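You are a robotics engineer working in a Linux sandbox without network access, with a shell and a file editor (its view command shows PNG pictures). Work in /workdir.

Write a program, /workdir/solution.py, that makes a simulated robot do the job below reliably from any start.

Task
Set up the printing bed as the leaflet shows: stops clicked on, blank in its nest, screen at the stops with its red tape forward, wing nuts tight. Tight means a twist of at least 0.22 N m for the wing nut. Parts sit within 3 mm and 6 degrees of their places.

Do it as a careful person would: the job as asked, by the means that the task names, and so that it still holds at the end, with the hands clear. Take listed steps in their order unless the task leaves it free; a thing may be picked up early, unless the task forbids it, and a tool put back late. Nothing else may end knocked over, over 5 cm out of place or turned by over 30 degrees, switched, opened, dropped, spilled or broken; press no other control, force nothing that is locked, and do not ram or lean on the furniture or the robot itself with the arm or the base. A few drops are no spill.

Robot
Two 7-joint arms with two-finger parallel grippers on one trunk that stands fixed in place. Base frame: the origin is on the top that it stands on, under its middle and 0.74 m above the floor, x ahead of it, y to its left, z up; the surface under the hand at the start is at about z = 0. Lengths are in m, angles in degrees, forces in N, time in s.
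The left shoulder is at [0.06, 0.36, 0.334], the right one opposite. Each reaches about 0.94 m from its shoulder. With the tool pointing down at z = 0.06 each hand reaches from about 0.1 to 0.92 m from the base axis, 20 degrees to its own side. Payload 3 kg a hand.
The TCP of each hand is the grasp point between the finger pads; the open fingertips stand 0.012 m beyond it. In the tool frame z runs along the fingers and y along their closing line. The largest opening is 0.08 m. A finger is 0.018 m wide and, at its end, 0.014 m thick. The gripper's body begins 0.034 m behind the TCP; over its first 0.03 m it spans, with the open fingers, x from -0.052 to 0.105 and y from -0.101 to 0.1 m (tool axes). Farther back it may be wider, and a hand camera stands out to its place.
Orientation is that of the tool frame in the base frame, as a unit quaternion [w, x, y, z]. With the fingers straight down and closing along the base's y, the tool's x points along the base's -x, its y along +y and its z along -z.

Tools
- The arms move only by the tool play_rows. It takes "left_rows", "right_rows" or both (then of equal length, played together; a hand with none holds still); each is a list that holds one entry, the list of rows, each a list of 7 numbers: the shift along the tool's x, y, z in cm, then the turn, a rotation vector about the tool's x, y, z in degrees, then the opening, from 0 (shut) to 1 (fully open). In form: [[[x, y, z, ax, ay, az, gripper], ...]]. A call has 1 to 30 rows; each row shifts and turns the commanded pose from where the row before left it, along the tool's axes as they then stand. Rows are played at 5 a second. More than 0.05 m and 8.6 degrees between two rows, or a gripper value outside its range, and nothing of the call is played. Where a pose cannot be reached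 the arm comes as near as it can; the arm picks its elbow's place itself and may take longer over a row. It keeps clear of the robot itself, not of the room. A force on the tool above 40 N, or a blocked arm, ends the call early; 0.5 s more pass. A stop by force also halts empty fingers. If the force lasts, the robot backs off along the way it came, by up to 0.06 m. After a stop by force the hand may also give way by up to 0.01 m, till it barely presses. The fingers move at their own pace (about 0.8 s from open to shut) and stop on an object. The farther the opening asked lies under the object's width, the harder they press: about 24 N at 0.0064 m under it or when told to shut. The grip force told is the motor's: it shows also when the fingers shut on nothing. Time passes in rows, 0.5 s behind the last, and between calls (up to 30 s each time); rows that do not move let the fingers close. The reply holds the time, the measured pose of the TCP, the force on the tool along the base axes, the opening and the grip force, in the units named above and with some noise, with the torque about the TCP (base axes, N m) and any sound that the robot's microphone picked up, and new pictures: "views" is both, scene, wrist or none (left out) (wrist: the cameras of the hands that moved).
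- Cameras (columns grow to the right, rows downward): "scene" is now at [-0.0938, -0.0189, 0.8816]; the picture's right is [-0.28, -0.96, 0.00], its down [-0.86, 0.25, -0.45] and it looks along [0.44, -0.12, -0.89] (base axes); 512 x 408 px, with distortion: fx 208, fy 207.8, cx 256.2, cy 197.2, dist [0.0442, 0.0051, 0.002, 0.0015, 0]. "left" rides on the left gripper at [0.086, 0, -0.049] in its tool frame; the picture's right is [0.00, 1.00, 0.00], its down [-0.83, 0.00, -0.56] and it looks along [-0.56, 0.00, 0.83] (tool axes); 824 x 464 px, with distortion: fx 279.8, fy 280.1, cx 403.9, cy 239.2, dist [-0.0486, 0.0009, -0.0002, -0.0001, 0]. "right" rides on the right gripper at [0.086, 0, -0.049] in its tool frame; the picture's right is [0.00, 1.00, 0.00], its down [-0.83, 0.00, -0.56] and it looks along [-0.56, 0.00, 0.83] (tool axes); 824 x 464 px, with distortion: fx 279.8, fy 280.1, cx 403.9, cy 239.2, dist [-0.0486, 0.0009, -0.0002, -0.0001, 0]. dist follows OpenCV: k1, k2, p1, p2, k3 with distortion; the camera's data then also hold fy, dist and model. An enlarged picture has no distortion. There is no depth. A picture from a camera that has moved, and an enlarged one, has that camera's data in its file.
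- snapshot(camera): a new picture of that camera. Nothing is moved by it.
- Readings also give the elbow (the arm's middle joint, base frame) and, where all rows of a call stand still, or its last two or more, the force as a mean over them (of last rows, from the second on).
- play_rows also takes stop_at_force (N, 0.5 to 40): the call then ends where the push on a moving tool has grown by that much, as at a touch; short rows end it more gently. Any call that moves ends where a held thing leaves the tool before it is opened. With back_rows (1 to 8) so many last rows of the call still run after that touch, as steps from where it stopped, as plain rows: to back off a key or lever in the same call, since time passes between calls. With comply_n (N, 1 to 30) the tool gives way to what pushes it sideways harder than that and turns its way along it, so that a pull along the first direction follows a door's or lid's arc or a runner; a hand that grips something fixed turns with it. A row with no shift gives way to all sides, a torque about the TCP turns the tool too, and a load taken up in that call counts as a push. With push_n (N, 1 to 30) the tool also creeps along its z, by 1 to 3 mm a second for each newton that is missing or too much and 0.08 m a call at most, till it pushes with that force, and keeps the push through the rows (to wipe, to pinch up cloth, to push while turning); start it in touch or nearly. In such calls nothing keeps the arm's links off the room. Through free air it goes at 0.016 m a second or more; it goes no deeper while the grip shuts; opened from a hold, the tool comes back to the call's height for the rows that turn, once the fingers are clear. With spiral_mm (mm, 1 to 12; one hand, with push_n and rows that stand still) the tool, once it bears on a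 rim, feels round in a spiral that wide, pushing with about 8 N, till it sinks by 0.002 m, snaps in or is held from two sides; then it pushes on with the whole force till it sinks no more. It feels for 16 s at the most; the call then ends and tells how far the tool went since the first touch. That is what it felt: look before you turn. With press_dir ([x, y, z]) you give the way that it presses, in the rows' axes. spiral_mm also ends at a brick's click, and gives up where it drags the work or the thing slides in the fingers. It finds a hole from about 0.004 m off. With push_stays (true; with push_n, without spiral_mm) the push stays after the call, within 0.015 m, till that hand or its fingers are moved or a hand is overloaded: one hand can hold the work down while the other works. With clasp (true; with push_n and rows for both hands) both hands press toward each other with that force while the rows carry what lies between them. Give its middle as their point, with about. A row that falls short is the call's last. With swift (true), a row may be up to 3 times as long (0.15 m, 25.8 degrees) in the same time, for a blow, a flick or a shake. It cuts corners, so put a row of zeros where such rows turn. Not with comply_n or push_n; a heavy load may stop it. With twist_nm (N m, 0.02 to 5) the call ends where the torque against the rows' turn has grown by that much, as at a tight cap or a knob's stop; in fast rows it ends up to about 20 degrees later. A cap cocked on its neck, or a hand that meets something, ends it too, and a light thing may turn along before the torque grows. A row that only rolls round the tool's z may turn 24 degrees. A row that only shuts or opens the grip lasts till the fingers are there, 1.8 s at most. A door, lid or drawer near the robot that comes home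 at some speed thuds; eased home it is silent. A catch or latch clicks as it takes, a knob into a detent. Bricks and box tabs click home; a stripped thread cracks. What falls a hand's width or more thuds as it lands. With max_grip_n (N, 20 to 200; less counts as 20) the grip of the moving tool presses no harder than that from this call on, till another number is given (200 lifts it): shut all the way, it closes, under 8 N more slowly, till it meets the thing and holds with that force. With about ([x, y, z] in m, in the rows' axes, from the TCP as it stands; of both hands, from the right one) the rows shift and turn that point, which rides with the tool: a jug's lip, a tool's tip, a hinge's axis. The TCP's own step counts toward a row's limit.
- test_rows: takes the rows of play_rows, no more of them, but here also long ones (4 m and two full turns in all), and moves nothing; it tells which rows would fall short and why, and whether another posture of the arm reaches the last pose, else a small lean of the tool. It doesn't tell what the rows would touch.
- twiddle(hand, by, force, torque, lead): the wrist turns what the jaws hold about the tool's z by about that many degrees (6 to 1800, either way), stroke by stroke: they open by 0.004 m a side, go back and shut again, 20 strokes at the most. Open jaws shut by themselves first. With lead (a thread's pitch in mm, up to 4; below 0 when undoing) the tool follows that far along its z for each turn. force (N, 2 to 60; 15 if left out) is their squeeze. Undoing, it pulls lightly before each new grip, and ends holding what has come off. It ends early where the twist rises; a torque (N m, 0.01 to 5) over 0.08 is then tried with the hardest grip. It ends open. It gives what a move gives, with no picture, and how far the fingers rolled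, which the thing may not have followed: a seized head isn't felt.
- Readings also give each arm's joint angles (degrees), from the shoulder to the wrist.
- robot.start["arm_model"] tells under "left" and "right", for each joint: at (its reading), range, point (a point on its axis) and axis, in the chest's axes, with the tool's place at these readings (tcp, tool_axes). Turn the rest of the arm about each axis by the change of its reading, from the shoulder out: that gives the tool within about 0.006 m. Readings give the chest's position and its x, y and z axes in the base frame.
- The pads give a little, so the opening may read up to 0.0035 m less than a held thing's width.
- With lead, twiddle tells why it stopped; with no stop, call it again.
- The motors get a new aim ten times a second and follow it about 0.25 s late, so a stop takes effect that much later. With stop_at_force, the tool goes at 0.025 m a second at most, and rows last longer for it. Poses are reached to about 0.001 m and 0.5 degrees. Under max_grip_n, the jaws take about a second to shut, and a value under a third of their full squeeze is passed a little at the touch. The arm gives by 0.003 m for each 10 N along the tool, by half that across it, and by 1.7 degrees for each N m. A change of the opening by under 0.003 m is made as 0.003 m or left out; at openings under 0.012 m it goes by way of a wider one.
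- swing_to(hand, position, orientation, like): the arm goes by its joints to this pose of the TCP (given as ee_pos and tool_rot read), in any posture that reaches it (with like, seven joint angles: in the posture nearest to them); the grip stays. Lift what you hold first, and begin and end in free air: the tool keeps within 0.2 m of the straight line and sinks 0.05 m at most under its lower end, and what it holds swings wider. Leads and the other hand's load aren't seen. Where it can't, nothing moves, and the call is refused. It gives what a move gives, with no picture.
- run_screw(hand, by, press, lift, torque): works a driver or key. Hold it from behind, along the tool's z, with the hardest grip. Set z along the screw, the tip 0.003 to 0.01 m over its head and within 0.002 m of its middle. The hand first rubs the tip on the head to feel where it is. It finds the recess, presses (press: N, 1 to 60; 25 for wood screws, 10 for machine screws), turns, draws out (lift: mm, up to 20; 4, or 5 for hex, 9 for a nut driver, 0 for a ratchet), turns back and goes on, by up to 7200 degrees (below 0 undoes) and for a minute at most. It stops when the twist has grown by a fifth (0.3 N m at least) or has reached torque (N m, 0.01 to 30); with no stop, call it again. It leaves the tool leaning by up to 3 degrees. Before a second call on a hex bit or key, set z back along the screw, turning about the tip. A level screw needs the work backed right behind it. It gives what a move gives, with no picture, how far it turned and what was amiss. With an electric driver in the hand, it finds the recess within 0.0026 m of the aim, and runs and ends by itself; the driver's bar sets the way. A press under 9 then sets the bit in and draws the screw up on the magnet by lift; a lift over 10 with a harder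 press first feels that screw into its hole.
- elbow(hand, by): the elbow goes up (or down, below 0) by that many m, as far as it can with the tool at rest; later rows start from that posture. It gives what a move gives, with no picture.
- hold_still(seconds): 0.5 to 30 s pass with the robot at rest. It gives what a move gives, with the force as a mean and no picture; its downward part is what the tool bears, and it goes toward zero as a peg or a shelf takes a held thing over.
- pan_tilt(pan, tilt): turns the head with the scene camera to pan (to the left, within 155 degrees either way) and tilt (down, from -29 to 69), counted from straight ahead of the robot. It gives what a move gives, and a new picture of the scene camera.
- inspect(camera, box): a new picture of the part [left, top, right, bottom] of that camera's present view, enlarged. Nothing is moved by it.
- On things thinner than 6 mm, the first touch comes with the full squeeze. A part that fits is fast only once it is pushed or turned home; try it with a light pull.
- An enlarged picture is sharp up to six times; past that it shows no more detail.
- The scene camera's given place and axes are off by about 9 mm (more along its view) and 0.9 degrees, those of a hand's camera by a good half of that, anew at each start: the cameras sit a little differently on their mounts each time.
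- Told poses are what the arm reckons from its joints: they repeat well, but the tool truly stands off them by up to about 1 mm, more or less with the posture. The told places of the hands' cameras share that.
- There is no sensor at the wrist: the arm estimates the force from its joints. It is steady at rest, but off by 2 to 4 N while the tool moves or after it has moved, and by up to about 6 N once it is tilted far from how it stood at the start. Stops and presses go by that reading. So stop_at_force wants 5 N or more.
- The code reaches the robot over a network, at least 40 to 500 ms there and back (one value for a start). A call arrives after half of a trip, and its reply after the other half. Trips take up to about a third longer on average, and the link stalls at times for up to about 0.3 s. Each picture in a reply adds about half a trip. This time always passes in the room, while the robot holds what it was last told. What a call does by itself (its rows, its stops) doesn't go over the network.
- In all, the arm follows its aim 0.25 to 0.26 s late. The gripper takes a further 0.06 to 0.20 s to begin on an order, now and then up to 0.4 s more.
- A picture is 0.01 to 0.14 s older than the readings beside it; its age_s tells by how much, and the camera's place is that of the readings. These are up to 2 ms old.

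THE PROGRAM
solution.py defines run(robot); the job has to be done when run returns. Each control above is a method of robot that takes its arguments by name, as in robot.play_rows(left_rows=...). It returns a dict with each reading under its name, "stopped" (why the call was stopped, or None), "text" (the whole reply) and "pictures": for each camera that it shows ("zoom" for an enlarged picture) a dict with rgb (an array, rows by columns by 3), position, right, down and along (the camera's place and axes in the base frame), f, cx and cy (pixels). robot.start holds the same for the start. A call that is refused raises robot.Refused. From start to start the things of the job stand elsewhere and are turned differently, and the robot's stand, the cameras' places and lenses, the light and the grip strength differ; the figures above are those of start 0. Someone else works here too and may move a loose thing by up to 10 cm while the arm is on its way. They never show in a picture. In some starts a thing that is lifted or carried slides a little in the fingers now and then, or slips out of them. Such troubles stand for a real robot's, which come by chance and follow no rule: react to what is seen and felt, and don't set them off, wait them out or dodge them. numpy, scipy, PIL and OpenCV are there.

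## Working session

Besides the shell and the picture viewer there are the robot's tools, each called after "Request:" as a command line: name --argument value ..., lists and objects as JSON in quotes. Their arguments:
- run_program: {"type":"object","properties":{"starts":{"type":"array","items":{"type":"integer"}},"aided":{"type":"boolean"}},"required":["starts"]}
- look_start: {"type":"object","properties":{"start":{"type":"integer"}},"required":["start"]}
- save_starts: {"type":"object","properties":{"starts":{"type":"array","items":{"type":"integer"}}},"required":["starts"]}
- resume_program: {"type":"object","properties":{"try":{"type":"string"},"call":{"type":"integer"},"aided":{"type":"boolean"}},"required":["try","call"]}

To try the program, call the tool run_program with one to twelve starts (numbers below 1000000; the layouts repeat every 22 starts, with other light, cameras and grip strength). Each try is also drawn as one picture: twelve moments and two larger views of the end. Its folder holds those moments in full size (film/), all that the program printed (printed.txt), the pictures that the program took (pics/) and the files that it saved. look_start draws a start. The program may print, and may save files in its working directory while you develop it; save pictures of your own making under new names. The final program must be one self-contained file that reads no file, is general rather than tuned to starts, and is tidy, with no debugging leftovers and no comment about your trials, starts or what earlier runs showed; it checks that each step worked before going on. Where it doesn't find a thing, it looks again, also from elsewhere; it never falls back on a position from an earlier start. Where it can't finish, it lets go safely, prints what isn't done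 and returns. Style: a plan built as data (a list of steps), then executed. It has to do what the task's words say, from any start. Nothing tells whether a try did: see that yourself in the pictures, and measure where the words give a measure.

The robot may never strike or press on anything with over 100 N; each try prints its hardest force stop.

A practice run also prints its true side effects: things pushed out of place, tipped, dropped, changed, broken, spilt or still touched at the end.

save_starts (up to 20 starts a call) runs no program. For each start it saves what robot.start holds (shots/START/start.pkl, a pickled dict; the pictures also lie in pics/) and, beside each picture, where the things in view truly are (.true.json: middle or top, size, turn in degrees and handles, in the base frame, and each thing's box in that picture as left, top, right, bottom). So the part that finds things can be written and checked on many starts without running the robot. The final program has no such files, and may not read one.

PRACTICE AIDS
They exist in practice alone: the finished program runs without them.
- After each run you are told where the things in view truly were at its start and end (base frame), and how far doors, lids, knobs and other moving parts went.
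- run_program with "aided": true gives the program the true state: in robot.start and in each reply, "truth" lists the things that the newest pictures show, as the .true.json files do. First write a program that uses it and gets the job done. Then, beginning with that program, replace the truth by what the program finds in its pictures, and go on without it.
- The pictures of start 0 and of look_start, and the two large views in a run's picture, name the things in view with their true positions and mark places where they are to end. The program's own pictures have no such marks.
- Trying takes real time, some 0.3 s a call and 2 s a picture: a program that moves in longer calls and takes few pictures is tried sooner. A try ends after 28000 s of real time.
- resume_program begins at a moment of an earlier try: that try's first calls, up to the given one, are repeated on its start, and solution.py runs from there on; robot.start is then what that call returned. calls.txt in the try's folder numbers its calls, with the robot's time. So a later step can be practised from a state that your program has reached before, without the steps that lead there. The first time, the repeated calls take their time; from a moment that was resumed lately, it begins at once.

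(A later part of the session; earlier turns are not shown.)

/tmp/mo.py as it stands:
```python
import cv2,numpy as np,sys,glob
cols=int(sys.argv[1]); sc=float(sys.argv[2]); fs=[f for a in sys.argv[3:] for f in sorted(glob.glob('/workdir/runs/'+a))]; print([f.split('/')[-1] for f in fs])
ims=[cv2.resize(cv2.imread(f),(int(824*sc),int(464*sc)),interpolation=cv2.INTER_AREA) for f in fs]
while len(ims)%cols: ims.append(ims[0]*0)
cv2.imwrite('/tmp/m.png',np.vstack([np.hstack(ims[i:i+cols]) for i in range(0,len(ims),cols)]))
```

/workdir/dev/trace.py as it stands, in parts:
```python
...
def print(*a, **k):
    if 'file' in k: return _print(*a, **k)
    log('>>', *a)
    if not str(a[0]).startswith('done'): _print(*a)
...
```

Request:
run_program --starts '[116,117,118,119,120,121,122,123,124,125,137,132]'

```text
start 116: the program ran to its end; ended at 1182 s after 935 calls; force stops 0; side effects: none; picture: runs/048_start116/film.png
truly, at the start (base frame, m): printing bed middle [0.414, -0.137, 0.037], turned -1.0 degrees; sign blank middle [0.264, 0.113, 0.015], turned -88.0 degrees; printing screen middle [0.404, -0.405, 0.01], turned 45.0 degrees; clamp strap middle [0.17, 0.093, 0.005], turned 149.0 degrees; clamp strap middle [0.519, 0.189, 0.005], turned -74.0 degrees; register stop middle [0.368, 0.049, 0.01], turned -116.0 degrees; register stop middle [0.424, 0.263, 0.01], turned -55.0 degrees; wing nut middle [0.153, -0.231, 0.008], turned 146.0 degrees; printing leaflet middle [0.679, -0.13, 0.133], turned -90.0 degrees; reflective tape roll middle [0.7, -0.48, 0.013], turned -180.0 degrees; reflective tape roll middle [0.62, -0.55, 0.013], turned -180.0 degrees; reflective tape roll middle [0.72, -0.6, 0.013], turned -180.0 degrees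; reflective tape roll middle [0.61, -0.67, 0.013], turned -180.0 degrees
truly, at the end (base frame, m): printing bed middle [0.413, -0.137, 0.037], turned -1.0 degrees; printing screen middle [0.413, -0.149, 0.038], turned -1.0 degrees; clamp strap middle [0.474, -0.073, 0.053], turned -1.0 degrees; clamp strap middle [0.354, -0.071, 0.053], turned -1.0 degrees; register stop middle [0.352, -0.223, 0.031], turned 60.0 degrees; register stop middle [0.309, -0.148, 0.031], turned -110.0 degrees; register stop middle [0.472, -0.225, 0.031], turned -142.0 degrees; wing nut middle [0.354, -0.071, 0.068], turned -163.0 degrees; wing nut middle [0.474, -0.072, 0.068], turned -165.0 degrees
done: side stop
done: first front stop
done: second front stop
done: blank
screen: the right hand has lost its hold
done: screen
first strap: the strap is not where it was
done: first strap
done: second strap
done: first wing nut
second wing nut: the right hand has lost its hold
second wing nut: the wing nut lies otherwise than it seemed
done: second wing nut

start 117: the program ran to its end; ended at 1083 s after 892 calls; force stops 0; side effects: none; picture: runs/048_start117/film.png
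truly, at the start (base frame, m): printing bed middle [0.428, -0.174, 0.037], turned -75.0 degrees; sign blank middle [0.238, 0.145, 0.015], turned -87.0 degrees; printing screen middle [0.392, -0.522, 0.01], turned -56.0 degrees; clamp strap middle [0.391, 0.312, 0.005], turned 157.0 degrees; clamp strap middle [0.48, 0.075, 0.005], turned -144.0 degrees; register stop middle [0.308, 0.026, 0.01], turned -159.0 degrees; register stop middle [0.232, 0.05, 0.01], turned -164.0 degrees; register stop middle [0.458, 0.158, 0.01], turned -117.0 degrees; wing nut middle [0.222, -0.263, 0.008], turned -50.0 degrees; printing leaflet middle [0.679, -0.13, 0.133], turned -90.0 degrees; reflective tape roll middle [0.62, -0.55, 0.013], turned -180.0 degrees; reflective tape roll middle [0.61, -0.67, 0.013], turned -180.0 degrees; reflective tape roll middle [0.7, -0.48, 0.013], turned -180.0 degrees; reflective tape roll middle [0.72, -0.6, 0.013], turned -180.0 degrees
truly, at the end (base frame, m): printing bed middle [0.428, -0.174, 0.037], turned -75.0 degrees; printing screen middle [0.418, -0.178, 0.038], turned -75.0 degrees; clamp strap middle [0.508, -0.215, 0.053], turned -75.0 degrees; clamp strap middle [0.476, -0.099, 0.053], turned -74.0 degrees; register stop middle [0.329, -0.139, 0.031], turned 156.0 degrees; register stop middle [0.361, -0.255, 0.031], turned -119.0 degrees; register stop middle [0.389, -0.077, 0.031], turned -73.0 degrees; wing nut middle [0.476, -0.099, 0.068], turned 115.0 degrees; wing nut middle [0.508, -0.215, 0.068], turned 117.0 degrees
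done: side stop
done: first front stop
done: second front stop
done: blank
screen: the screen is not where it was
done: screen
done: first strap
done: second strap
done: first wing nut
done: second wing nut

start 118: the program ran to its end; ended at 1153 s after 889 calls; force stops 0; side effects: none; picture: runs/048_start118/film.png
truly, at the start (base frame, m): printing bed middle [0.308, -0.117, 0.037], turned -169.0 degrees; sign blank middle [0.268, 0.155, 0.015], turned -113.0 degrees; printing screen middle [0.457, -0.446, 0.01], turned -63.0 degrees; clamp strap middle [0.492, 0.072, 0.005], turned 107.0 degrees; clamp strap middle [0.152, 0.061, 0.005], turned -85.0 degrees; register stop middle [0.497, -0.064, 0.01], turned -177.0 degrees; register stop middle [0.347, 0.068, 0.01], turned 115.0 degrees; register stop middle [0.478, 0.123, 0.01], turned 31.0 degrees; wing nut middle [0.285, -0.307, 0.008], turned -163.0 degrees; wing nut middle [0.411, -0.297, 0.008], turned -88.0 degrees; printing leaflet middle [0.679, -0.13, 0.133], turned -90.0 degrees; reflective tape roll middle [0.62, -0.55, 0.013], turned -180.0 degrees; reflective tape roll middle [0.61, -0.67, 0.013], turned -180.0 degrees; reflective tape roll middle [0.7, -0.48, 0.013], turned -180.0 degrees; reflective tape roll middle [0.72, -0.6, 0.013], turned -180.0 degrees
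truly, at the end (base frame, m): printing bed middle [0.306, -0.116, 0.037], turned -169.0 degrees; printing screen middle [0.304, -0.105, 0.038], turned -169.0 degrees; clamp strap middle [0.377, -0.17, 0.053], turned -169.0 degrees; clamp strap middle [0.259, -0.192, 0.053], turned -169.0 degrees; register stop middle [0.407, -0.086, 0.031], turned 104.0 degrees; register stop middle [0.231, -0.042, 0.031], turned 94.0 degrees; register stop middle [0.349, -0.02, 0.031], turned 83.0 degrees; wing nut middle [0.377, -0.17, 0.068], turned -157.0 degrees; wing nut middle [0.259, -0.192, 0.068], turned 163.0 degrees
done: side stop
first front stop: the stop is not where it was
done: first front stop
done: second front stop
done: blank
done: screen
done: first strap
done: second strap
done: first wing nut
second wing nut: the wing nut lies otherwise than it seemed
done: second wing nut

start 119: the program ran to its end; ended at 995 s after 812 calls; force stops 0; side effects: none; picture: runs/048_start119/film.png
truly, at the start (base frame, m): printing bed middle [0.401, -0.149, 0.037], turned 174.0 degrees; sign blank middle [0.256, 0.142, 0.015], turned -87.0 degrees; printing screen middle [0.387, -0.452, 0.01], turned -77.0 degrees; clamp strap middle [0.417, 0.272, 0.005], turned 14.0 degrees; clamp strap middle [0.494, 0.054, 0.005], turned 113.0 degrees; register stop middle [0.315, 0.085, 0.01], turned -137.0 degrees; register stop middle [0.408, 0.072, 0.01], turned -84.0 degrees; register stop middle [0.424, 0.169, 0.01], turned -173.0 degrees; wing nut middle [0.184, -0.267, 0.008], turned 120.0 degrees; wing nut middle [0.123, -0.252, 0.008], turned -106.0 degrees; printing leaflet middle [0.672, -0.087, 0.133], turned -88.0 degrees; reflective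 tape roll middle [0.62, -0.55, 0.013], turned -180.0 degrees; reflective tape roll middle [0.61, -0.67, 0.013], turned -180.0 degrees; reflective tape roll middle [0.7, -0.48, 0.013], turned -180.0 degrees; reflective tape roll middle [0.72, -0.6, 0.013], turned -180.0 degrees; steel die middle [0.39, -0.84, 0.008], turned -87.0 degrees
truly, at the end (base frame, m): printing bed middle [0.399, -0.149, 0.037], turned 173.0 degrees; printing screen middle [0.401, -0.138, 0.038], turned 173.0 degrees; clamp strap middle [0.331, -0.207, 0.053], turned 173.0 degrees; clamp strap middle [0.451, -0.222, 0.053], turned 173.0 degrees; register stop middle [0.35, -0.056, 0.031], turned -144.0 degrees; register stop middle [0.469, -0.071, 0.031], turned -120.0 degrees; register stop middle [0.504, -0.15, 0.031], turned 120.0 degrees; wing nut middle [0.45, -0.222, 0.068], turned -70.0 degrees; wing nut middle [0.331, -0.207, 0.068], turned -170.0 degrees
done: side stop
done: first front stop
done: second front stop
done: blank
done: screen
done: first strap
done: second strap
done: first wing nut
second wing nut: the left hand would fall short
second wing nut: the left hand would fall short
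second wing nut: the wing nut lies otherwise than it seemed
done: second wing nut

start 120: the program ran to its end; ended at 991 s after 838 calls; force stops 0; side effects: none; picture: runs/048_start120/film.png
truly, at the start (base frame, m): printing bed middle [0.382, -0.036, 0.037], turned -171.0 degrees; sign blank middle [0.258, 0.249, 0.015], turned -86.0 degrees; printing screen middle [0.441, -0.338, 0.01], turned -20.0 degrees; clamp strap middle [0.124, 0.213, 0.005], turned -53.0 degrees; clamp strap middle [0.502, 0.236, 0.005], turned -162.0 degrees; register stop middle [0.407, 0.166, 0.01], turned 27.0 degrees; register stop middle [0.446, 0.259, 0.01], turned 71.0 degrees; register stop middle [0.438, 0.355, 0.01], turned 87.0 degrees; wing nut middle [0.098, -0.22, 0.008], turned 18.0 degrees; wing nut middle [0.24, -0.265, 0.008], turned 62.0 degrees; reflective tape roll middle [0.62, -0.45, 0.013], turned 180.0 degrees; printing leaflet middle [0.68, -0.032, 0.133], turned -90.0 degrees; reflective tape roll middle [0.7, -0.38, 0.013], turned 180.0 degrees; reflective tape roll middle [0.61, -0.57, 0.013], turned 180.0 degrees; reflective tape roll middle [0.72, -0.5, 0.013], turned 180.0 degrees
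truly, at the end (base frame, m): printing bed middle [0.381, -0.036, 0.037], turned -171.0 degrees; printing screen middle [0.38, -0.025, 0.038], turned -172.0 degrees; clamp strap middle [0.332, -0.11, 0.053], turned -172.0 degrees; clamp strap middle [0.451, -0.092, 0.053], turned -171.0 degrees; register stop middle [0.483, -0.009, 0.031], turned -55.0 degrees; register stop middle [0.428, 0.059, 0.031], turned 29.0 degrees; register stop middle [0.309, 0.041, 0.031], turned -115.0 degrees; wing nut middle [0.332, -0.11, 0.068], turned 169.0 degrees; wing nut middle [0.451, -0.092, 0.068], turned -160.0 degrees
done: side stop
first front stop: the stop is not where it was
done: first front stop
done: second front stop
done: blank
done: screen
done: first strap
done: second strap
done: first wing nut
second wing nut: the left hand was held up
second wing nut: the wing nut is not where it was
done: second wing nut

start 121: the program ran to its end; ended at 1107 s after 876 calls; force stops 0; side effects: none; picture: runs/048_start121/film.png
truly, at the start (base frame, m): printing bed middle [0.305, -0.071, 0.037], turned 10.0 degrees; sign blank middle [0.214, 0.226, 0.015], turned -111.0 degrees; printing screen middle [0.432, -0.326, 0.01], turned -108.0 degrees; clamp strap middle [0.223, 0.109, 0.005], turned 24.0 degrees; clamp strap middle [0.269, 0.324, 0.005], turned -88.0 degrees; register stop middle [0.332, 0.096, 0.01], turned 149.0 degrees; register stop middle [0.453, 0.229, 0.01], turned 178.0 degrees; register stop middle [0.39, 0.304, 0.01], turned 170.0 degrees; wing nut middle [0.285, -0.314, 0.008], turned -172.0 degrees; wing nut middle [0.249, -0.369, 0.008], turned 44.0 degrees; reflective tape roll middle [0.7, -0.38, 0.013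], turned -180.0 degrees; printing leaflet middle [0.665, -0.088, 0.133], turned -93.0 degrees; reflective tape roll middle [0.62, -0.45, 0.013], turned -180.0 degrees; reflective tape roll middle [0.72, -0.5, 0.013], turned -180.0 degrees; reflective tape roll middle [0.61, -0.57, 0.013], turned -180.0 degrees
truly, at the end (base frame, m): printing bed middle [0.305, -0.067, 0.037], turned 8.0 degrees; printing screen middle [0.307, -0.079, 0.038], turned 8.0 degrees; clamp strap middle [0.236, -0.011, 0.053], turned 8.0 degrees; clamp strap middle [0.354, 0.007, 0.053], turned 8.0 degrees; register stop middle [0.377, -0.144, 0.031], turned 99.0 degrees; register stop middle [0.203, -0.094, 0.031], turned 126.0 degrees; register stop middle [0.258, -0.161, 0.031], turned 148.0 degrees; wing nut middle [0.236, -0.01, 0.068], turned -156.0 degrees; wing nut middle [0.354, 0.007, 0.068], turned 22.0 degrees
done: side stop
done: first front stop
done: second front stop
blank: the right hand has lost its hold
done: blank
done: screen
done: first strap
done: second strap
first wing nut: the left hand has lost its hold
done: first wing nut
second wing nut: the left hand has lost its hold
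second wing nut: the left hand has lost its hold
second wing nut: the wing nut lies otherwise than it seemed
done: second wing nut

start 122: the program ran to its end; ended at 1011 s after 778 calls; force stops 0; side effects: none; picture: runs/048_start122/film.png
truly, at the start (base frame, m): printing bed middle [0.358, -0.115, 0.037], turned -1.0 degrees; sign blank middle [0.259, 0.133, 0.015], turned -94.0 degrees; printing screen middle [0.397, -0.466, 0.01], turned -21.0 degrees; clamp strap middle [0.395, 0.182, 0.005], turned 16.0 degrees; clamp strap middle [0.571, 0.156, 0.005], turned 138.0 degrees; register stop middle [0.452, 0.051, 0.01], turned 178.0 degrees; register stop middle [0.26, 0.039, 0.01], turned -151.0 degrees; register stop middle [0.498, 0.229, 0.01], turned -161.0 degrees; wing nut middle [0.249, -0.397, 0.008], turned -10.0 degrees; wing nut middle [0.214, -0.451, 0.008], turned -16.0 degrees; printing leaflet middle [0.663, -0.144, 0.133], turned -91.0 degrees; reflective tape roll middle [0.62, -0.55, 0.013], turned -180.0 degrees
truly, at the end (base frame, m): printing bed middle [0.354, -0.114, 0.037], turned -1.0 degrees; printing screen middle [0.353, -0.126, 0.038], turned -1.0 degrees; clamp strap middle [0.295, -0.048, 0.053], turned -1.0 degrees; clamp strap middle [0.415, -0.048, 0.053], turned -1.0 degrees; register stop middle [0.249, -0.125, 0.031], turned 117.0 degrees; register stop middle [0.413, -0.201, 0.031], turned 148.0 degrees; register stop middle [0.293, -0.2, 0.031], turned 110.0 degrees; wing nut middle [0.295, -0.047, 0.068], turned -169.0 degrees; wing nut middle [0.415, -0.049, 0.068], turned -139.0 degrees
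done: side stop
done: first front stop
done: second front stop
done: blank
done: screen
done: first strap
done: second strap
first wing nut: the wing nut lies otherwise than it seemed
done: first wing nut
done: second wing nut

start 123: the program ran to its end; ended at 2532 s after 1485 calls; force stops 0; side effects: none; picture: runs/048_start123/film.png
truly, at the start (base frame, m): printing bed middle [0.332, -0.007, 0.037], turned -170.0 degrees; sign blank middle [0.193, 0.215, 0.015], turned -69.0 degrees; printing screen middle [0.481, -0.33, 0.01], turned 95.0 degrees; clamp strap middle [0.401, 0.302, 0.005], turned 26.0 degrees; clamp strap middle [0.346, 0.209, 0.005], turned -174.0 degrees; register stop middle [0.435, 0.171, 0.01], turned -62.0 degrees; register stop middle [0.481, 0.251, 0.01], turned 167.0 degrees; register stop middle [0.255, 0.369, 0.01], turned 149.0 degrees; wing nut middle [0.21, -0.219, 0.008], turned 30.0 degrees; wing nut middle [0.221, -0.292, 0.008], turned 95.0 degrees; printing leaflet middle [0.644, 0.046, 0.133], turned -82.0 degrees; reflective tape roll middle [0.7, -0.38, 0.013], turned -180.0 degrees; reflective tape roll middle [0.62, -0.45, 0.013], turned -180.0 degrees
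truly, at the end (base frame, m): printing bed middle [0.336, -0.013, 0.037], turned -172.0 degrees; printing screen middle [0.335, -0.002, 0.038], turned -172.0 degrees; clamp strap middle [0.286, -0.087, 0.053], turned -172.0 degrees; clamp strap middle [0.405, -0.07, 0.053], turned -172.0 degrees; register stop middle [0.438, 0.014, 0.031], turned -53.0 degrees; register stop middle [0.264, 0.064, 0.031], turned -151.0 degrees; register stop middle [0.383, 0.081, 0.031], turned 100.0 degrees; wing nut middle [0.522, 0.153, 0.011], turned -99.0 degrees; wing nut middle [0.405, -0.07, 0.068], turned -159.0 degrees
done: side stop
done: first front stop
done: second front stop
done: blank
done: screen
done: first strap
done: second strap
done: first wing nut
second wing nut: the right hand has lost its hold
second wing nut: the wing nut lies otherwise than it seemed
second wing nut: the wing nut lies otherwise than it seemed
second wing nut: the wing nut lies otherwise than it seemed
second wing nut: the wing nut lies otherwise than it seemed
second wing nut: the wing nut is not where it was
second wing nut: the wing nut is not where it was
second wing nut: the wing nut is not where it was
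second wing nut: the wing nut lies otherwise than it seemed
second wing nut: no hand reaches the wing nut where it seems to lie
second wing nut: the wing nut lies otherwise than it seemed
second wing nut: the wing nut lies otherwise than it seemed
second wing nut: the wing nut is not where it was
second wing nut: the wing nut is not where it was
second wing nut: the wing nut is not where it was
second wing nut: the wing nut lies otherwise than it seemed
second wing nut: no hand reaches the wing nut where it seems to lie
second wing nut: the wing nut lies otherwise than it seemed
second wing nut: the wing nut lies otherwise than it seemed
second wing nut: the fingers met something on the way to the wing nut
second wing nut: the wing nut lies otherwise than it seemed
second wing nut: the fingers did not close on the wing nut as they should
second wing nut: the wing nut lies otherwise than it seemed
second wing nut: the wing nut is caught on the bed
second wing nut: the wing nut is caught on the bed
second wing nut: the wing nut is caught on the bed
second wing nut: the wing nut is caught on the bed
second wing nut: the wing nut is caught on the bed
second wing nut: the wing nut is caught on the bed
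second wing nut: the wing nut is caught on the bed
second wing nut: the wing nut is caught on the bed
second wing nut: the wing nut is caught on the bed
second wing nut: the wing nut is caught on the bed
second wing nut: the wing nut is caught on the bed
second wing nut: the wing nut is caught on the bed
second wing nut: the wing nut is caught on the bed
second wing nut: the wing nut is caught on the bed
second wing nut: the wing nut is caught on the bed
second wing nut: the wing nut is caught on the bed
second wing nut: the wing nut is caught on the bed
second wing nut: the wing nut is caught on the bed
stopping: too many setbacks with the second wing nut
not done: second wing nut

start 124: the program ran to its end; ended at 1122 s after 834 calls; force stops 0; side effects: none; picture: runs/048_start124/film.png
truly, at the start (base frame, m): printing bed middle [0.305, -0.08, 0.037], turned -90.0 degrees; sign blank middle [0.21, 0.147, 0.015], turned -118.0 degrees; printing screen middle [0.406, -0.383, 0.01], turned 90.0 degrees; clamp strap middle [0.245, 0.302, 0.005], turned 100.0 degrees; clamp strap middle [0.485, -0.005, 0.005], turned 163.0 degrees; register stop middle [0.327, 0.158, 0.01], turned -162.0 degrees; register stop middle [0.391, 0.116, 0.01], turned -178.0 degrees; register stop middle [0.462, 0.267, 0.01], turned 71.0 degrees; wing nut middle [0.289, -0.372, 0.008], turned -166.0 degrees; wing nut middle [0.269, -0.294, 0.008], turned -42.0 degrees; printing leaflet middle [0.627, -0.122, 0.133], turned -89.0 degrees; reflective tape roll middle [0.57, -0.5, 0.013], turned -180.0 degrees; reflective tape roll middle [0.65, -0.43, 0.013], turned -180.0 degrees; reflective tape roll middle [0.56, -0.62, 0.013], turned -180.0 degrees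; reflective tape roll middle [0.67, -0.55, 0.013], turned -180.0 degrees
truly, at the end (base frame, m): printing bed middle [0.305, -0.081, 0.037], turned -90.0 degrees; printing screen middle [0.292, -0.081, 0.038], turned -90.0 degrees; clamp strap middle [0.371, -0.021, 0.053], turned -90.0 degrees; clamp strap middle [0.37, -0.142, 0.053], turned -91.0 degrees; register stop middle [0.218, -0.021, 0.031], turned -162.0 degrees; register stop middle [0.218, -0.141, 0.031], turned -177.0 degrees; register stop middle [0.293, 0.023, 0.031], turned 70.0 degrees; wing nut middle [0.371, -0.022, 0.068], turned -76.0 degrees; wing nut middle [0.37, -0.142, 0.068], turned 136.0 degrees
done: side stop
done: first front stop
done: second front stop
done: blank
done: screen
done: first strap
done: second strap
done: first wing nut
done: second wing nut

start 125: the program ran to its end; ended at 1129 s after 875 calls; force stops 0; side effects: none; picture: runs/048_start125/film.png
truly, at the start (base frame, m): printing bed middle [0.293, -0.158, 0.037], turned -174.0 degrees; sign blank middle [0.239, 0.046, 0.015], turned -56.0 degrees; printing screen middle [0.447, -0.428, 0.01], turned 67.0 degrees; clamp strap middle [0.496, -0.092, 0.005], turned -56.0 degrees; clamp strap middle [0.541, 0.18, 0.005], turned 92.0 degrees; register stop middle [0.357, 0.018, 0.01], turned 161.0 degrees; register stop middle [0.411, 0.106, 0.01], turned 129.0 degrees; register stop middle [0.434, 0.223, 0.01], turned -165.0 degrees; wing nut middle [0.309, -0.317, 0.008], turned -66.0 degrees; wing nut middle [0.235, -0.393, 0.008], turned -15.0 degrees; printing leaflet middle [0.678, -0.186, 0.133], turned -90.0 degrees; reflective tape roll middle [0.62, -0.55,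 0.013], turned -180.0 degrees
truly, at the end (base frame, m): printing bed middle [0.293, -0.154, 0.037], turned -175.0 degrees; printing screen middle [0.292, -0.142, 0.038], turned -175.0 degrees; clamp strap middle [0.24, -0.225, 0.053], turned 5.0 degrees; clamp strap middle [0.359, -0.214, 0.053], turned -175.0 degrees; register stop middle [0.397, -0.132, 0.031], turned 134.0 degrees; register stop middle [0.345, -0.062, 0.031], turned 43.0 degrees; register stop middle [0.226, -0.073, 0.031], turned -162.0 degrees; wing nut middle [0.359, -0.214, 0.068], turned -143.0 degrees; wing nut middle [0.24, -0.225, 0.068], turned 146.0 degrees
done: side stop
done: first front stop
done: second front stop
done: blank
done: screen
done: first strap
second strap: the left hand has lost its hold
done: second strap
done: first wing nut
second wing nut: the wing nut lies otherwise than it seemed
done: second wing nut

start 137: the program ran to its end; ended at 1075 s after 801 calls; force stops 0; side effects: none; picture: runs/048_start137/film.png
truly, at the start (base frame, m): printing bed middle [0.325, 0.493, 0.037], turned 166.0 degrees; sign blank middle [0.303, 0.774, 0.015], turned -101.0 degrees; printing screen middle [0.444, 0.101, 0.01], turned -106.0 degrees; clamp strap middle [0.42, 0.775, 0.005], turned 80.0 degrees; clamp strap middle [0.52, 0.742, 0.005], turned 53.0 degrees; register stop middle [0.439, 0.663, 0.01], turned -50.0 degrees; register stop middle [0.418, 0.706, 0.01], turned -108.0 degrees; register stop middle [0.339, 0.868, 0.01], turned 111.0 degrees; wing nut middle [0.28, 0.323, 0.008], turned 92.0 degrees; wing nut middle [0.316, 0.212, 0.008], turned 132.0 degrees; reflective tape roll middle [0.62, 0.05, 0.013], turned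 180.0 degrees; reflective tape roll middle [0.7, 0.12, 0.013], turned 180.0 degrees; reflective tape roll middle [0.61, -0.07, 0.013], turned 180.0 degrees; reflective tape roll middle [0.72, 0.0, 0.013], turned 180.0 degrees; printing leaflet middle [0.679, 0.47, 0.133], turned -90.0 degrees; reflective tape roll middle [0.71, -0.12, 0.013], turned 180.0 degrees
truly, at the end (base frame, m): printing bed middle [0.345, 0.506, 0.037], turned 166.0 degrees; printing screen middle [0.347, 0.518, 0.038], turned 166.0 degrees; clamp strap middle [0.387, 0.428, 0.053], turned 167.0 degrees; clamp strap middle [0.271, 0.456, 0.053], turned 166.0 degrees; register stop middle [0.307, 0.604, 0.031], turned -64.0 degrees; register stop middle [0.424, 0.575, 0.031], turned -98.0 degrees; register stop middle [0.449, 0.492, 0.031], turned 68.0 degrees; wing nut middle [0.271, 0.456, 0.068], turned 5.0 degrees; wing nut middle [0.388, 0.427, 0.068], turned 84.0 degrees
done: side stop
done: first front stop
done: second front stop
done: blank
done: screen
done: first strap
done: second strap
done: first wing nut
second wing nut: the place cannot be reached from high above
done: second wing nut

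start 132: the program ran to its end; ended at 1212 s after 873 calls; force stops 0; side effects: none; picture: runs/048_start132/film.png
truly, at the start (base frame, m): printing bed middle [0.355, -0.13, 0.037], turned -90.0 degrees; sign blank middle [0.248, 0.138, 0.015], turned -63.0 degrees; printing screen middle [0.423, -0.454, 0.01], turned -95.0 degrees; clamp strap middle [0.163, -0.073, 0.005], turned -144.0 degrees; clamp strap middle [0.477, 0.141, 0.005], turned -77.0 degrees; register stop middle [0.221, 0.015, 0.01], turned -12.0 degrees; register stop middle [0.355, 0.099, 0.01], turned 99.0 degrees; register stop middle [0.482, 0.203, 0.01], turned -82.0 degrees; wing nut middle [0.202, -0.206, 0.008], turned -52.0 degrees; wing nut middle [0.298, -0.373, 0.008], turned 17.0 degrees; printing leaflet middle [0.655, -0.19, 0.133], turned -88.0 degrees; reflective tape roll middle [0.62, -0.55, 0.013], turned 180.0 degrees; reflective tape roll middle [0.7, -0.48, 0.013], turned 180.0 degrees
truly, at the end (base frame, m): printing bed middle [0.354, -0.133, 0.037], turned -91.0 degrees; printing screen middle [0.342, -0.135, 0.038], turned -90.0 degrees; clamp strap middle [0.42, -0.194, 0.053], turned -90.0 degrees; clamp strap middle [0.421, -0.074, 0.053], turned -90.0 degrees; register stop middle [0.267, -0.192, 0.031], turned -7.0 degrees; register stop middle [0.268, -0.072, 0.031], turned 68.0 degrees; register stop middle [0.343, -0.029, 0.031], turned -51.0 degrees; wing nut middle [0.42, -0.194, 0.068], turned -101.0 degrees; wing nut middle [0.421, -0.074, 0.068], turned 163.0 degrees
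done: side stop
done: first front stop
done: second front stop
done: blank
done: screen
done: first strap
done: second strap
done: first wing nut
done: second wing nut
```

View /workdir/runs/048_start123/film.png

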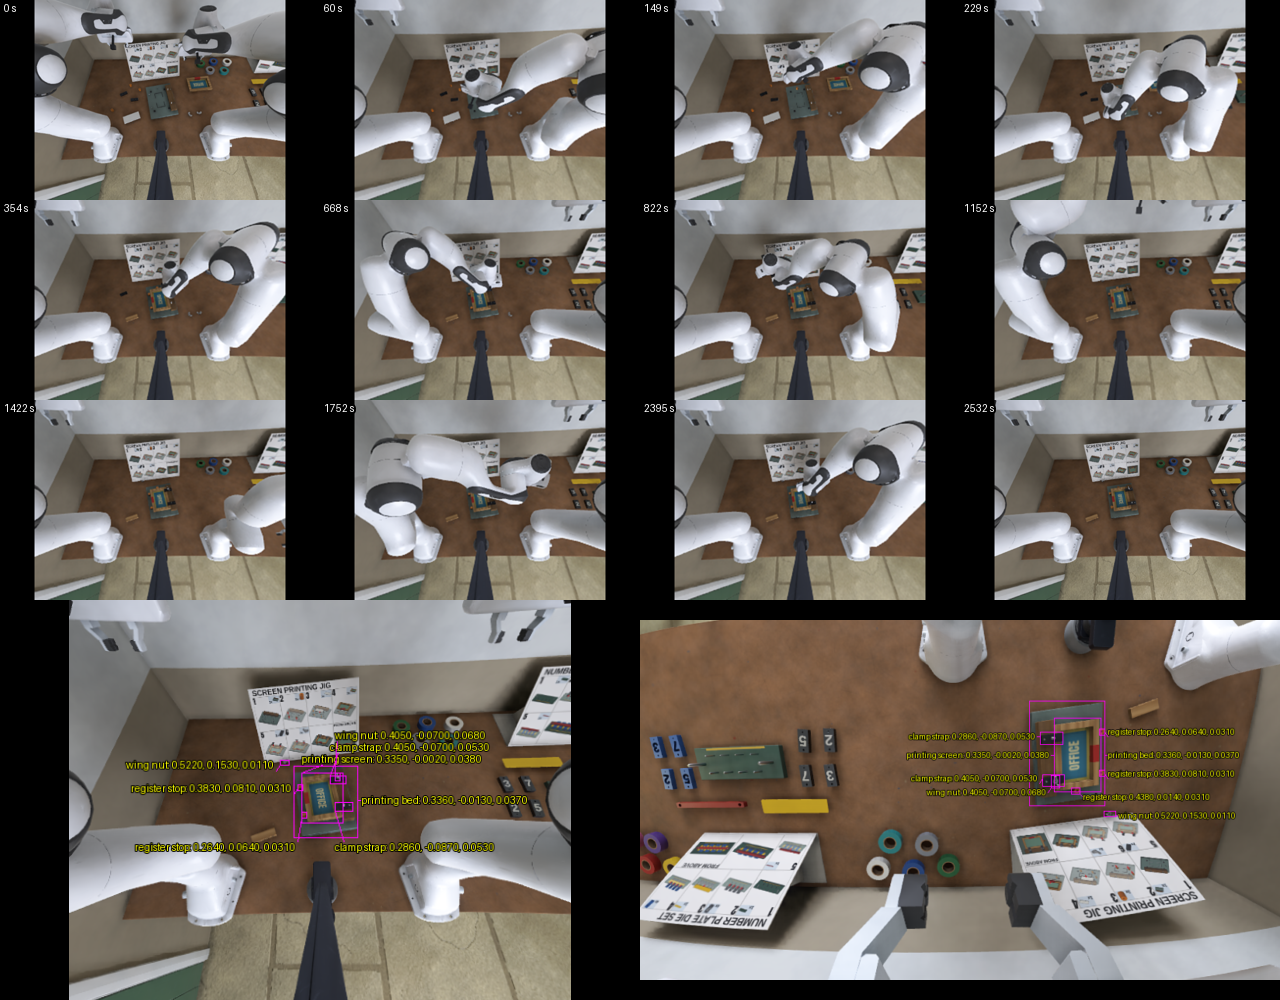

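```bash
cd /workdir && cp solution.py final_048.py && python3 - <<'EOF'
import glob,os,json
fs=sorted(glob.glob('runs/048_start123/pics/*.json'),key=lambda f:int(os.path.basename(f).split('_')[0]))
for f in fs:
    n=int(os.path.basename(f).split('_')[0])
    if 600<n<1000:
        d=json.load(open(f)); print(os.path.basename(f)[:-5],[round(c*1000) for c in d['position']],round(d['f']),end=' | ')
EOF
```

```text
615_zoom [244, -274, 222] 1376 | 617_zoom [247, -284, 122] 1126 | 624_zoom [242, -277, 236] 1233 | 629_left [413, 343, 223] 280 | 631_zoom [404, 343, 117] 1245 | 647_zoom [490, 343, 248] 1374 | 649_zoom [513, 342, 148] 971 | 657_zoom [490, 342, 261] 1107 | 662_right [500, -99, 441] 280 | 663_zoom [500, -99, 441] 1362 | 664_zoom [500, -99, 441] 1353 | 665_zoom [500, -99, 441] 1364 | 666_zoom [500, -99, 441] 1361 | 667_zoom [500, -99, 441] 1382 | 668_zoom [500, -99, 441] 1319 | 672_left [292, 23, 455] 280 | 673_zoom [292, 23, 455] 1035 | 674_zoom [292, 23, 455] 1254 | 679_right [292, -318, 458] 280 | 680_zoom [292, -318, 458] 1036 | 681_zoom [292, -318, 458] 1161 | 682_zoom [292, -318, 458] 1063 | 683_zoom [292, -318, 458] 1289 | 684_zoom [292, -318, 458] 1285 | 688_left [292, 303, 455] 280 | 693_right [12, -586, 260] 280 | 699_right [539, 246, 256] 280 | 700_zoom [539, 246, 256] 1374 | 708_left [582, -146, 257] 280 | 709_zoom [582, -146, 257] 1376 | 710_zoom [582, -146, 257] 1365 | 711_zoom [582, -146, 257] 1380 | 712_zoom [582, -146, 257] 1374 | 713_zoom [582, -146, 257] 1359 | 719_right [293, -18, 457] 280 | 720_zoom [293, -18, 457] 1365 | 721_zoom [293, -18, 457] 1341 | 722_zoom [293, -18, 457] 1364 | 724_zoom [293, -18, 457] 1384 | 725_zoom [293, -18, 457] 983 | 726_zoom [293, -18, 457] 1252 | 731_left [357, -269, 374] 280 | 732_zoom [357, -269, 374] 1349 | 733_zoom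 [357, -269, 374] 1314 | 734_zoom [357, -269, 374] 1296 | 735_zoom [357, -269, 374] 1338 | 736_zoom [357, -269, 374] 967 | 737_zoom [357, -269, 374] 1190 | 743_right [292, -318, 458] 280 | 744_zoom [292, -318, 458] 1335 | 745_zoom [292, -318, 458] 1341 | 746_zoom [292, -318, 458] 1326 | 747_zoom [292, -318, 458] 1052 | 748_zoom [292, -318, 458] 1321 | 749_zoom [292, -318, 458] 1160 | 752_right [358, 182, 377] 280 | 753_zoom [358, 182, 377] 1181 | 754_zoom [358, 182, 377] 1228 | 755_zoom [358, 182, 377] 1111 | 756_zoom [358, 182, 377] 1208 | 757_zoom [358, 182, 377] 1235 | 762_left [293, 303, 454] 280 | 763_zoom [293, 303, 454] 1228 | 764_zoom [293, 303, 454] 1267 | 765_zoom [293, 303, 454] 1252 | 769_zoom [285, 18, 264] 1365 | 773_zoom [292, -147, 232] 1343 | 778_zoom [287, -85, 286] 1389 | 784_zoom [300, -160, 208] 1325 | 788_zoom [264, 34, 250] 1373 | 789_left [264, 34, 250] 280 | 794_right [292, -18, 458] 280 | 795_zoom [292, -18, 458] 1252 | 796_zoom [292, -18, 458] 984 | 797_zoom [292, -18, 458] 1085 | 801_left [292, 302, 455] 280 | 802_zoom [292, 302, 455] 1199 | 806_right [292, -317, 458] 280 | 807_zoom [292, -317, 458] 1035 | 808_zoom [292, -317, 458] 1220 | 809_zoom [292, -317, 458] 1287 | 810_zoom [292, -317, 458] 1291 | 813_right [544, 152, 265] 280 | 814_zoom [544, 152, 265] 1383 | 815_zoom [544, 152, 265] 1389 | 816_zoom [544, 152, 265] 1378 | 822_left [587, -142, 252] 280 | 823_zoom [587, -142, 252] 1376 | 824_zoom [587, -142, 252] 1367 | 825_zoom [587, -142, 252] 1365 | 826_zoom [587, -142, 252] 1373 | 827_zoom [587, -142, 252] 1361 | 828_zoom [587, -142, 252] 1371 | 834_right [293, -17, 458] 280 | 835_zoom [293, -17, 458] 1365 | 836_zoom [293, -17, 458] 1356 | 837_zoom [293, -17, 458] 1364 | 838_zoom [293, -17, 458] 1371 | 839_zoom [293, -17, 458] 983 | 840_zoom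 [293, -17, 458] 1249 | 843_right [357, 182, 378] 280 | 844_zoom [357, 182, 378] 1178 | 845_zoom [357, 182, 378] 1228 | 846_zoom [357, 182, 378] 1109 | 847_zoom [357, 182, 378] 1209 | 848_zoom [357, 182, 378] 1235 | 853_left [357, -268, 374] 280 | 854_zoom [357, -268, 374] 1322 | 855_zoom [357, -268, 374] 1350 | 856_zoom [357, -268, 374] 1341 | 858_zoom [357, -268, 374] 1295 | 859_zoom [357, -268, 374] 966 | 860_zoom [357, -268, 374] 1190 | 863_left [292, 304, 455] 280 | 864_zoom [292, 304, 455] 1229 | 868_zoom [273, -92, 302] 1376 | 869_left [273, -92, 302] 280 | 872_left [292, 23, 455] 280 | 873_zoom [292, 23, 455] 1033 | 874_zoom [292, 23, 455] 1254 | 877_left [293, 302, 455] 280 | 881_right [292, -317, 458] 280 | 882_zoom [292, -317, 458] 1036 | 883_zoom [292, -317, 458] 1219 | 884_zoom [292, -317, 458] 1289 | 885_zoom [292, -317, 458] 1291 | 888_right [546, 158, 260] 280 | 889_zoom [547, 158, 260] 1367 | 890_zoom [547, 158, 260] 1373 | 891_zoom [546, 158, 260] 1374 | 897_right [10, -591, 260] 280 | 902_left [293, 23, 455] 280 | 903_zoom [293, 23, 455] 1374 | 904_zoom [293, 23, 455] 1356 | 905_zoom [293, 23, 455] 1368 | 906_zoom [293, 23, 455] 1374 | 907_zoom [293, 23, 455] 1034 | 908_zoom [293, 23, 455] 1254 | 912_right [358, 182, 378] 280 | 913_zoom [358, 182, 378] 1181 | 914_zoom [358, 182, 378] 1229 | 915_zoom [358, 182, 378] 1114 | 916_zoom [358, 182, 378] 1209 | 917_zoom [358, 182, 378] 1250 | 922_left [356, -268, 375] 280 | 923_zoom [356, -268, 375] 1350 | 924_zoom [356, -268, 375] 1314 | 926_zoom [356, -268, 375] 1341 | 927_zoom [356, -268, 375] 1302 | 928_zoom [356, -268, 375] 962 | 929_zoom [356, -268, 375] 1192 | 932_left [293, 304, 455] 280 | 933_zoom [293, 304, 455] 1238 | 934_zoom [293, 304, 455] 1266 | 935_zoom [293, 304, 455] 1252 | 939_zoom [280, 18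, 264] 1367 | 940_left [280, 18, 264] 280 | 943_left [293, 24, 455] 280 | 944_zoom [293, 24, 455] 1033 | 945_zoom [293, 24, 455] 1254 | 948_left [292, 303, 454] 280 | 949_zoom [292, 303, 454] 1200 | 950_zoom [292, 303, 454] 1074 | 954_right [292, -318, 457] 280 | 955_zoom [292, -318, 457] 1051 | 956_zoom [292, -318, 457] 1023 | 957_zoom [292, -318, 457] 1220 | 958_zoom [292, -318, 457] 1302 | 959_zoom [292, -318, 457] 1308 | 963_right [10, -589, 260] 280 | 968_right [545, 169, 265] 280 | 969_zoom [545, 169, 265] 1368 | 970_zoom [545, 169, 265] 1389 | 974_zoom [497, 151, 254] 1381 | 980_left [292, 23, 454] 280 | 981_zoom [292, 23, 454] 1035 | 984_left [293, 302, 454] 280 | 985_zoom [293, 302, 454] 1200 | 989_right [292, -319, 458] 280 | 990_zoom [292, -319, 458] 1036 | 991_zoom [292, -319, 458] 1296 | 992_zoom [292, -319, 458] 1289 | 993_zoom [292, -319, 458] 1206 | 996_right [546, 158, 260] 280 | 997_zoom [546, 158, 260] 1382 | 998_zoom [546, 158, 260] 1374 | 999_zoom [546, 158, 260] 1373 | 
```

```bash
cd /workdir && python3 /tmp/mo.py 3 0.5 '048_start123/pics/662_right.png' '048_start123/pics/672_left.png' '048_start123/pics/699_right.png' '048_start123/pics/700_zoom.png' '048_start123/pics/752_right.png' '048_start123/pics/813_right.png' '048_start123/pics/814_zoom.png' '048_start123/pics/769_zoom.png' '048_start123/pics/778_zoom.png' '048_start123/pics/784_zoom.png' '048_start123/pics/868_zoom.png' '048_start123/pics/974_zoom.png'
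```

```text
['662_right.png', '672_left.png', '699_right.png', '700_zoom.png', '752_right.png', '813_right.png', '814_zoom.png', '769_zoom.png', '778_zoom.png', '784_zoom.png', '868_zoom.png', '974_zoom.png']
```

View /tmp/m.png

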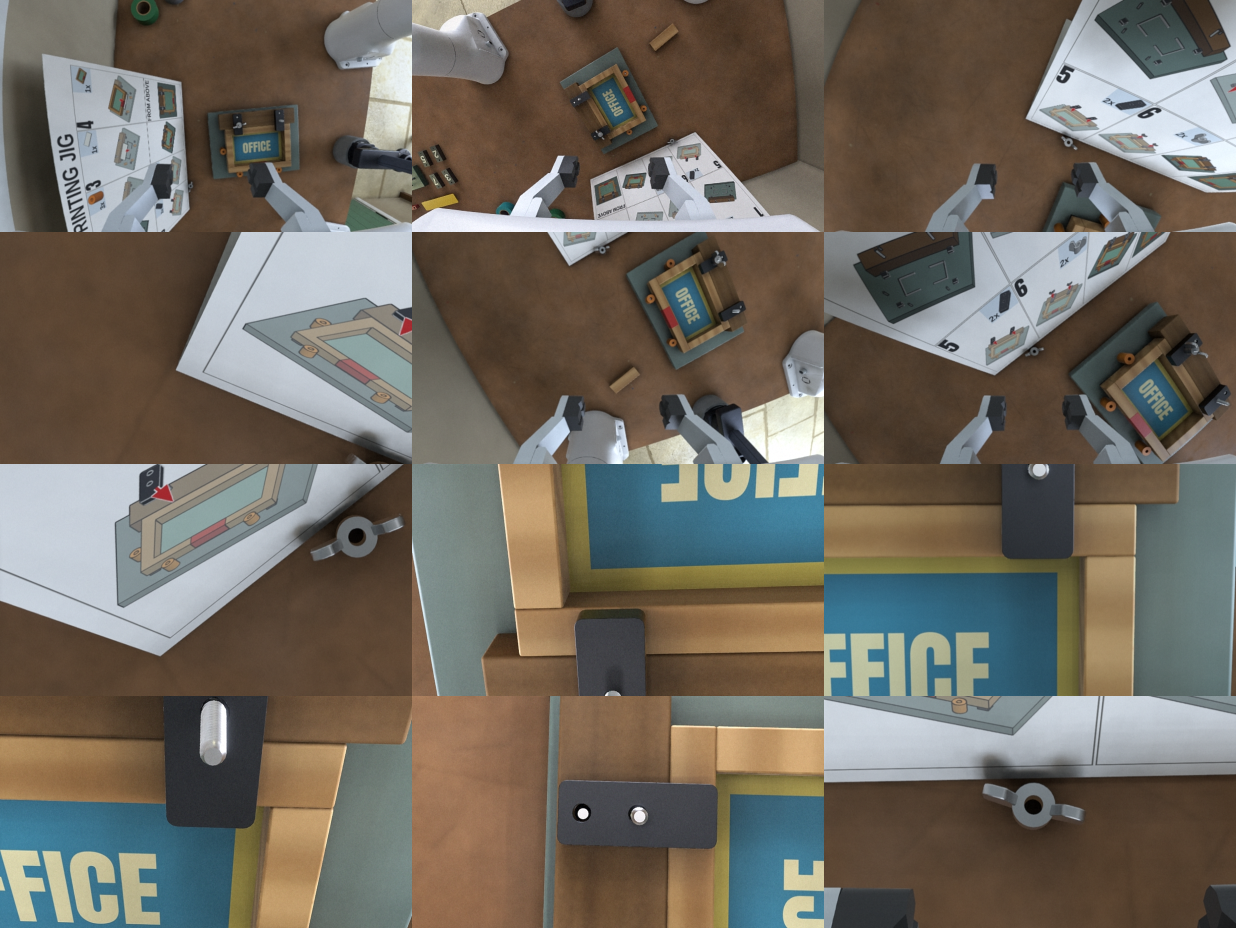

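```bash
cd /workdir && cat dev/skip50.py; ls runs/048_start123/pics | grep png | sort -n | head -40 | tr '\n' ' '; grep -n "" runs/048_start123/calls.txt | awk -F: '{print $2}' | sed -n 575,640p | tr '\n' ';'
```

```text
_K = 3
_DONE = PLAN[:_K]; del PLAN[:_K]; del PLAN[1:]
_sv = Bench.survey
def _survey(b):
    for s in _DONE:
        b.mounted.append((s.kind, s.seat)); b.built = b.built.joined(s.kind.shape, s.seat)

    _sv(b)
    b.fixed.append((WOOD, flat(0.2477, 0.1378, 117.5, 0.012)))
Bench.survey = _survey
000_left.png 000_right.png 000_scene.png 003_left.png 007_left.png 012_left.png 016_left.png 020_left.png 024_left.png 029_right.png 033_right.png 037_right.png 041_right.png 044_right.png 049_left.png 050_zoom.png 051_zoom.png 053_zoom.png 054_zoom.png 055_zoom.png 056_zoom.png 057_zoom.png 058_zoom.png 062_left.png 067_right.png 068_zoom.png 073_zoom.png 075_zoom.png 081_zoom.png 086_zoom.png 087_right.png 089_zoom.png 090_right.png 129_zoom.png 131_zoom.png 136_zoom.png 141_zoom.png 142_right.png 144_zoom.png 145_right.png 575 700.0 s test_rows;576 701.2 s hold_still;577 701.4 s snapshot;578 702.9 s play_rows;579 703.1 s inspect;580 708.5 s play_rows;581 709.4 s play_rows;582 710.2 s play_rows;583 711.1 s play_rows;584 712.0 s play_rows;585 712.8 s play_rows;586 713.7 s play_rows;587 715.2 s play_rows;588 716.9 s play_rows;589 720.9 s swing_to;590 723.5 s swing_to;591 726.7 s swing_to;592 726.9 s test_rows;593 728.2 s play_rows;594 728.4 s inspect;595 731.6 s play_rows;596 731.8 s inspect;597 735.3 s play_rows;598 736.7 s play_rows;599 738.4 s play_rows;600 739.3 s play_rows;601 740.5 s play_rows;602 742.2 s play_rows;603 742.4 s inspect;604 747.7 s swing_to;605 748.4 s swing_to;606 750.1 s hold_still;607 751.6 s play_rows;608 751.7 s snapshot;609 752.1 s inspect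;610 756.1 s inspect;611 757.6 s inspect;612 764.0 s inspect;613 765.6 s inspect;614 767.4 s inspect;615 775.1 s swing_to;616 777.5 s swing_to;617 778.7 s hold_still;618 778.9 s snapshot;619 779.2 s inspect;620 780.5 s inspect;621 784.5 s swing_to;622 786.6 s swing_to;623 787.7 s hold_still;624 787.9 s snapshot;625 788.3 s inspect;626 789.6 s inspect;627 790.8 s inspect;628 792.4 s inspect;629 793.8 s inspect;630 797.2 s swing_to;631 799.2 s swing_to;632 800.4 s hold_still;633 800.5 s snapshot;634 802.9 s swing_to;635 804.9 s swing_to;636 806.9 s swing_to;637 808.1 s hold_still;638 808.2 s snapshot;639 811.5 s swing_to;640 814.1 s swing_to;
```

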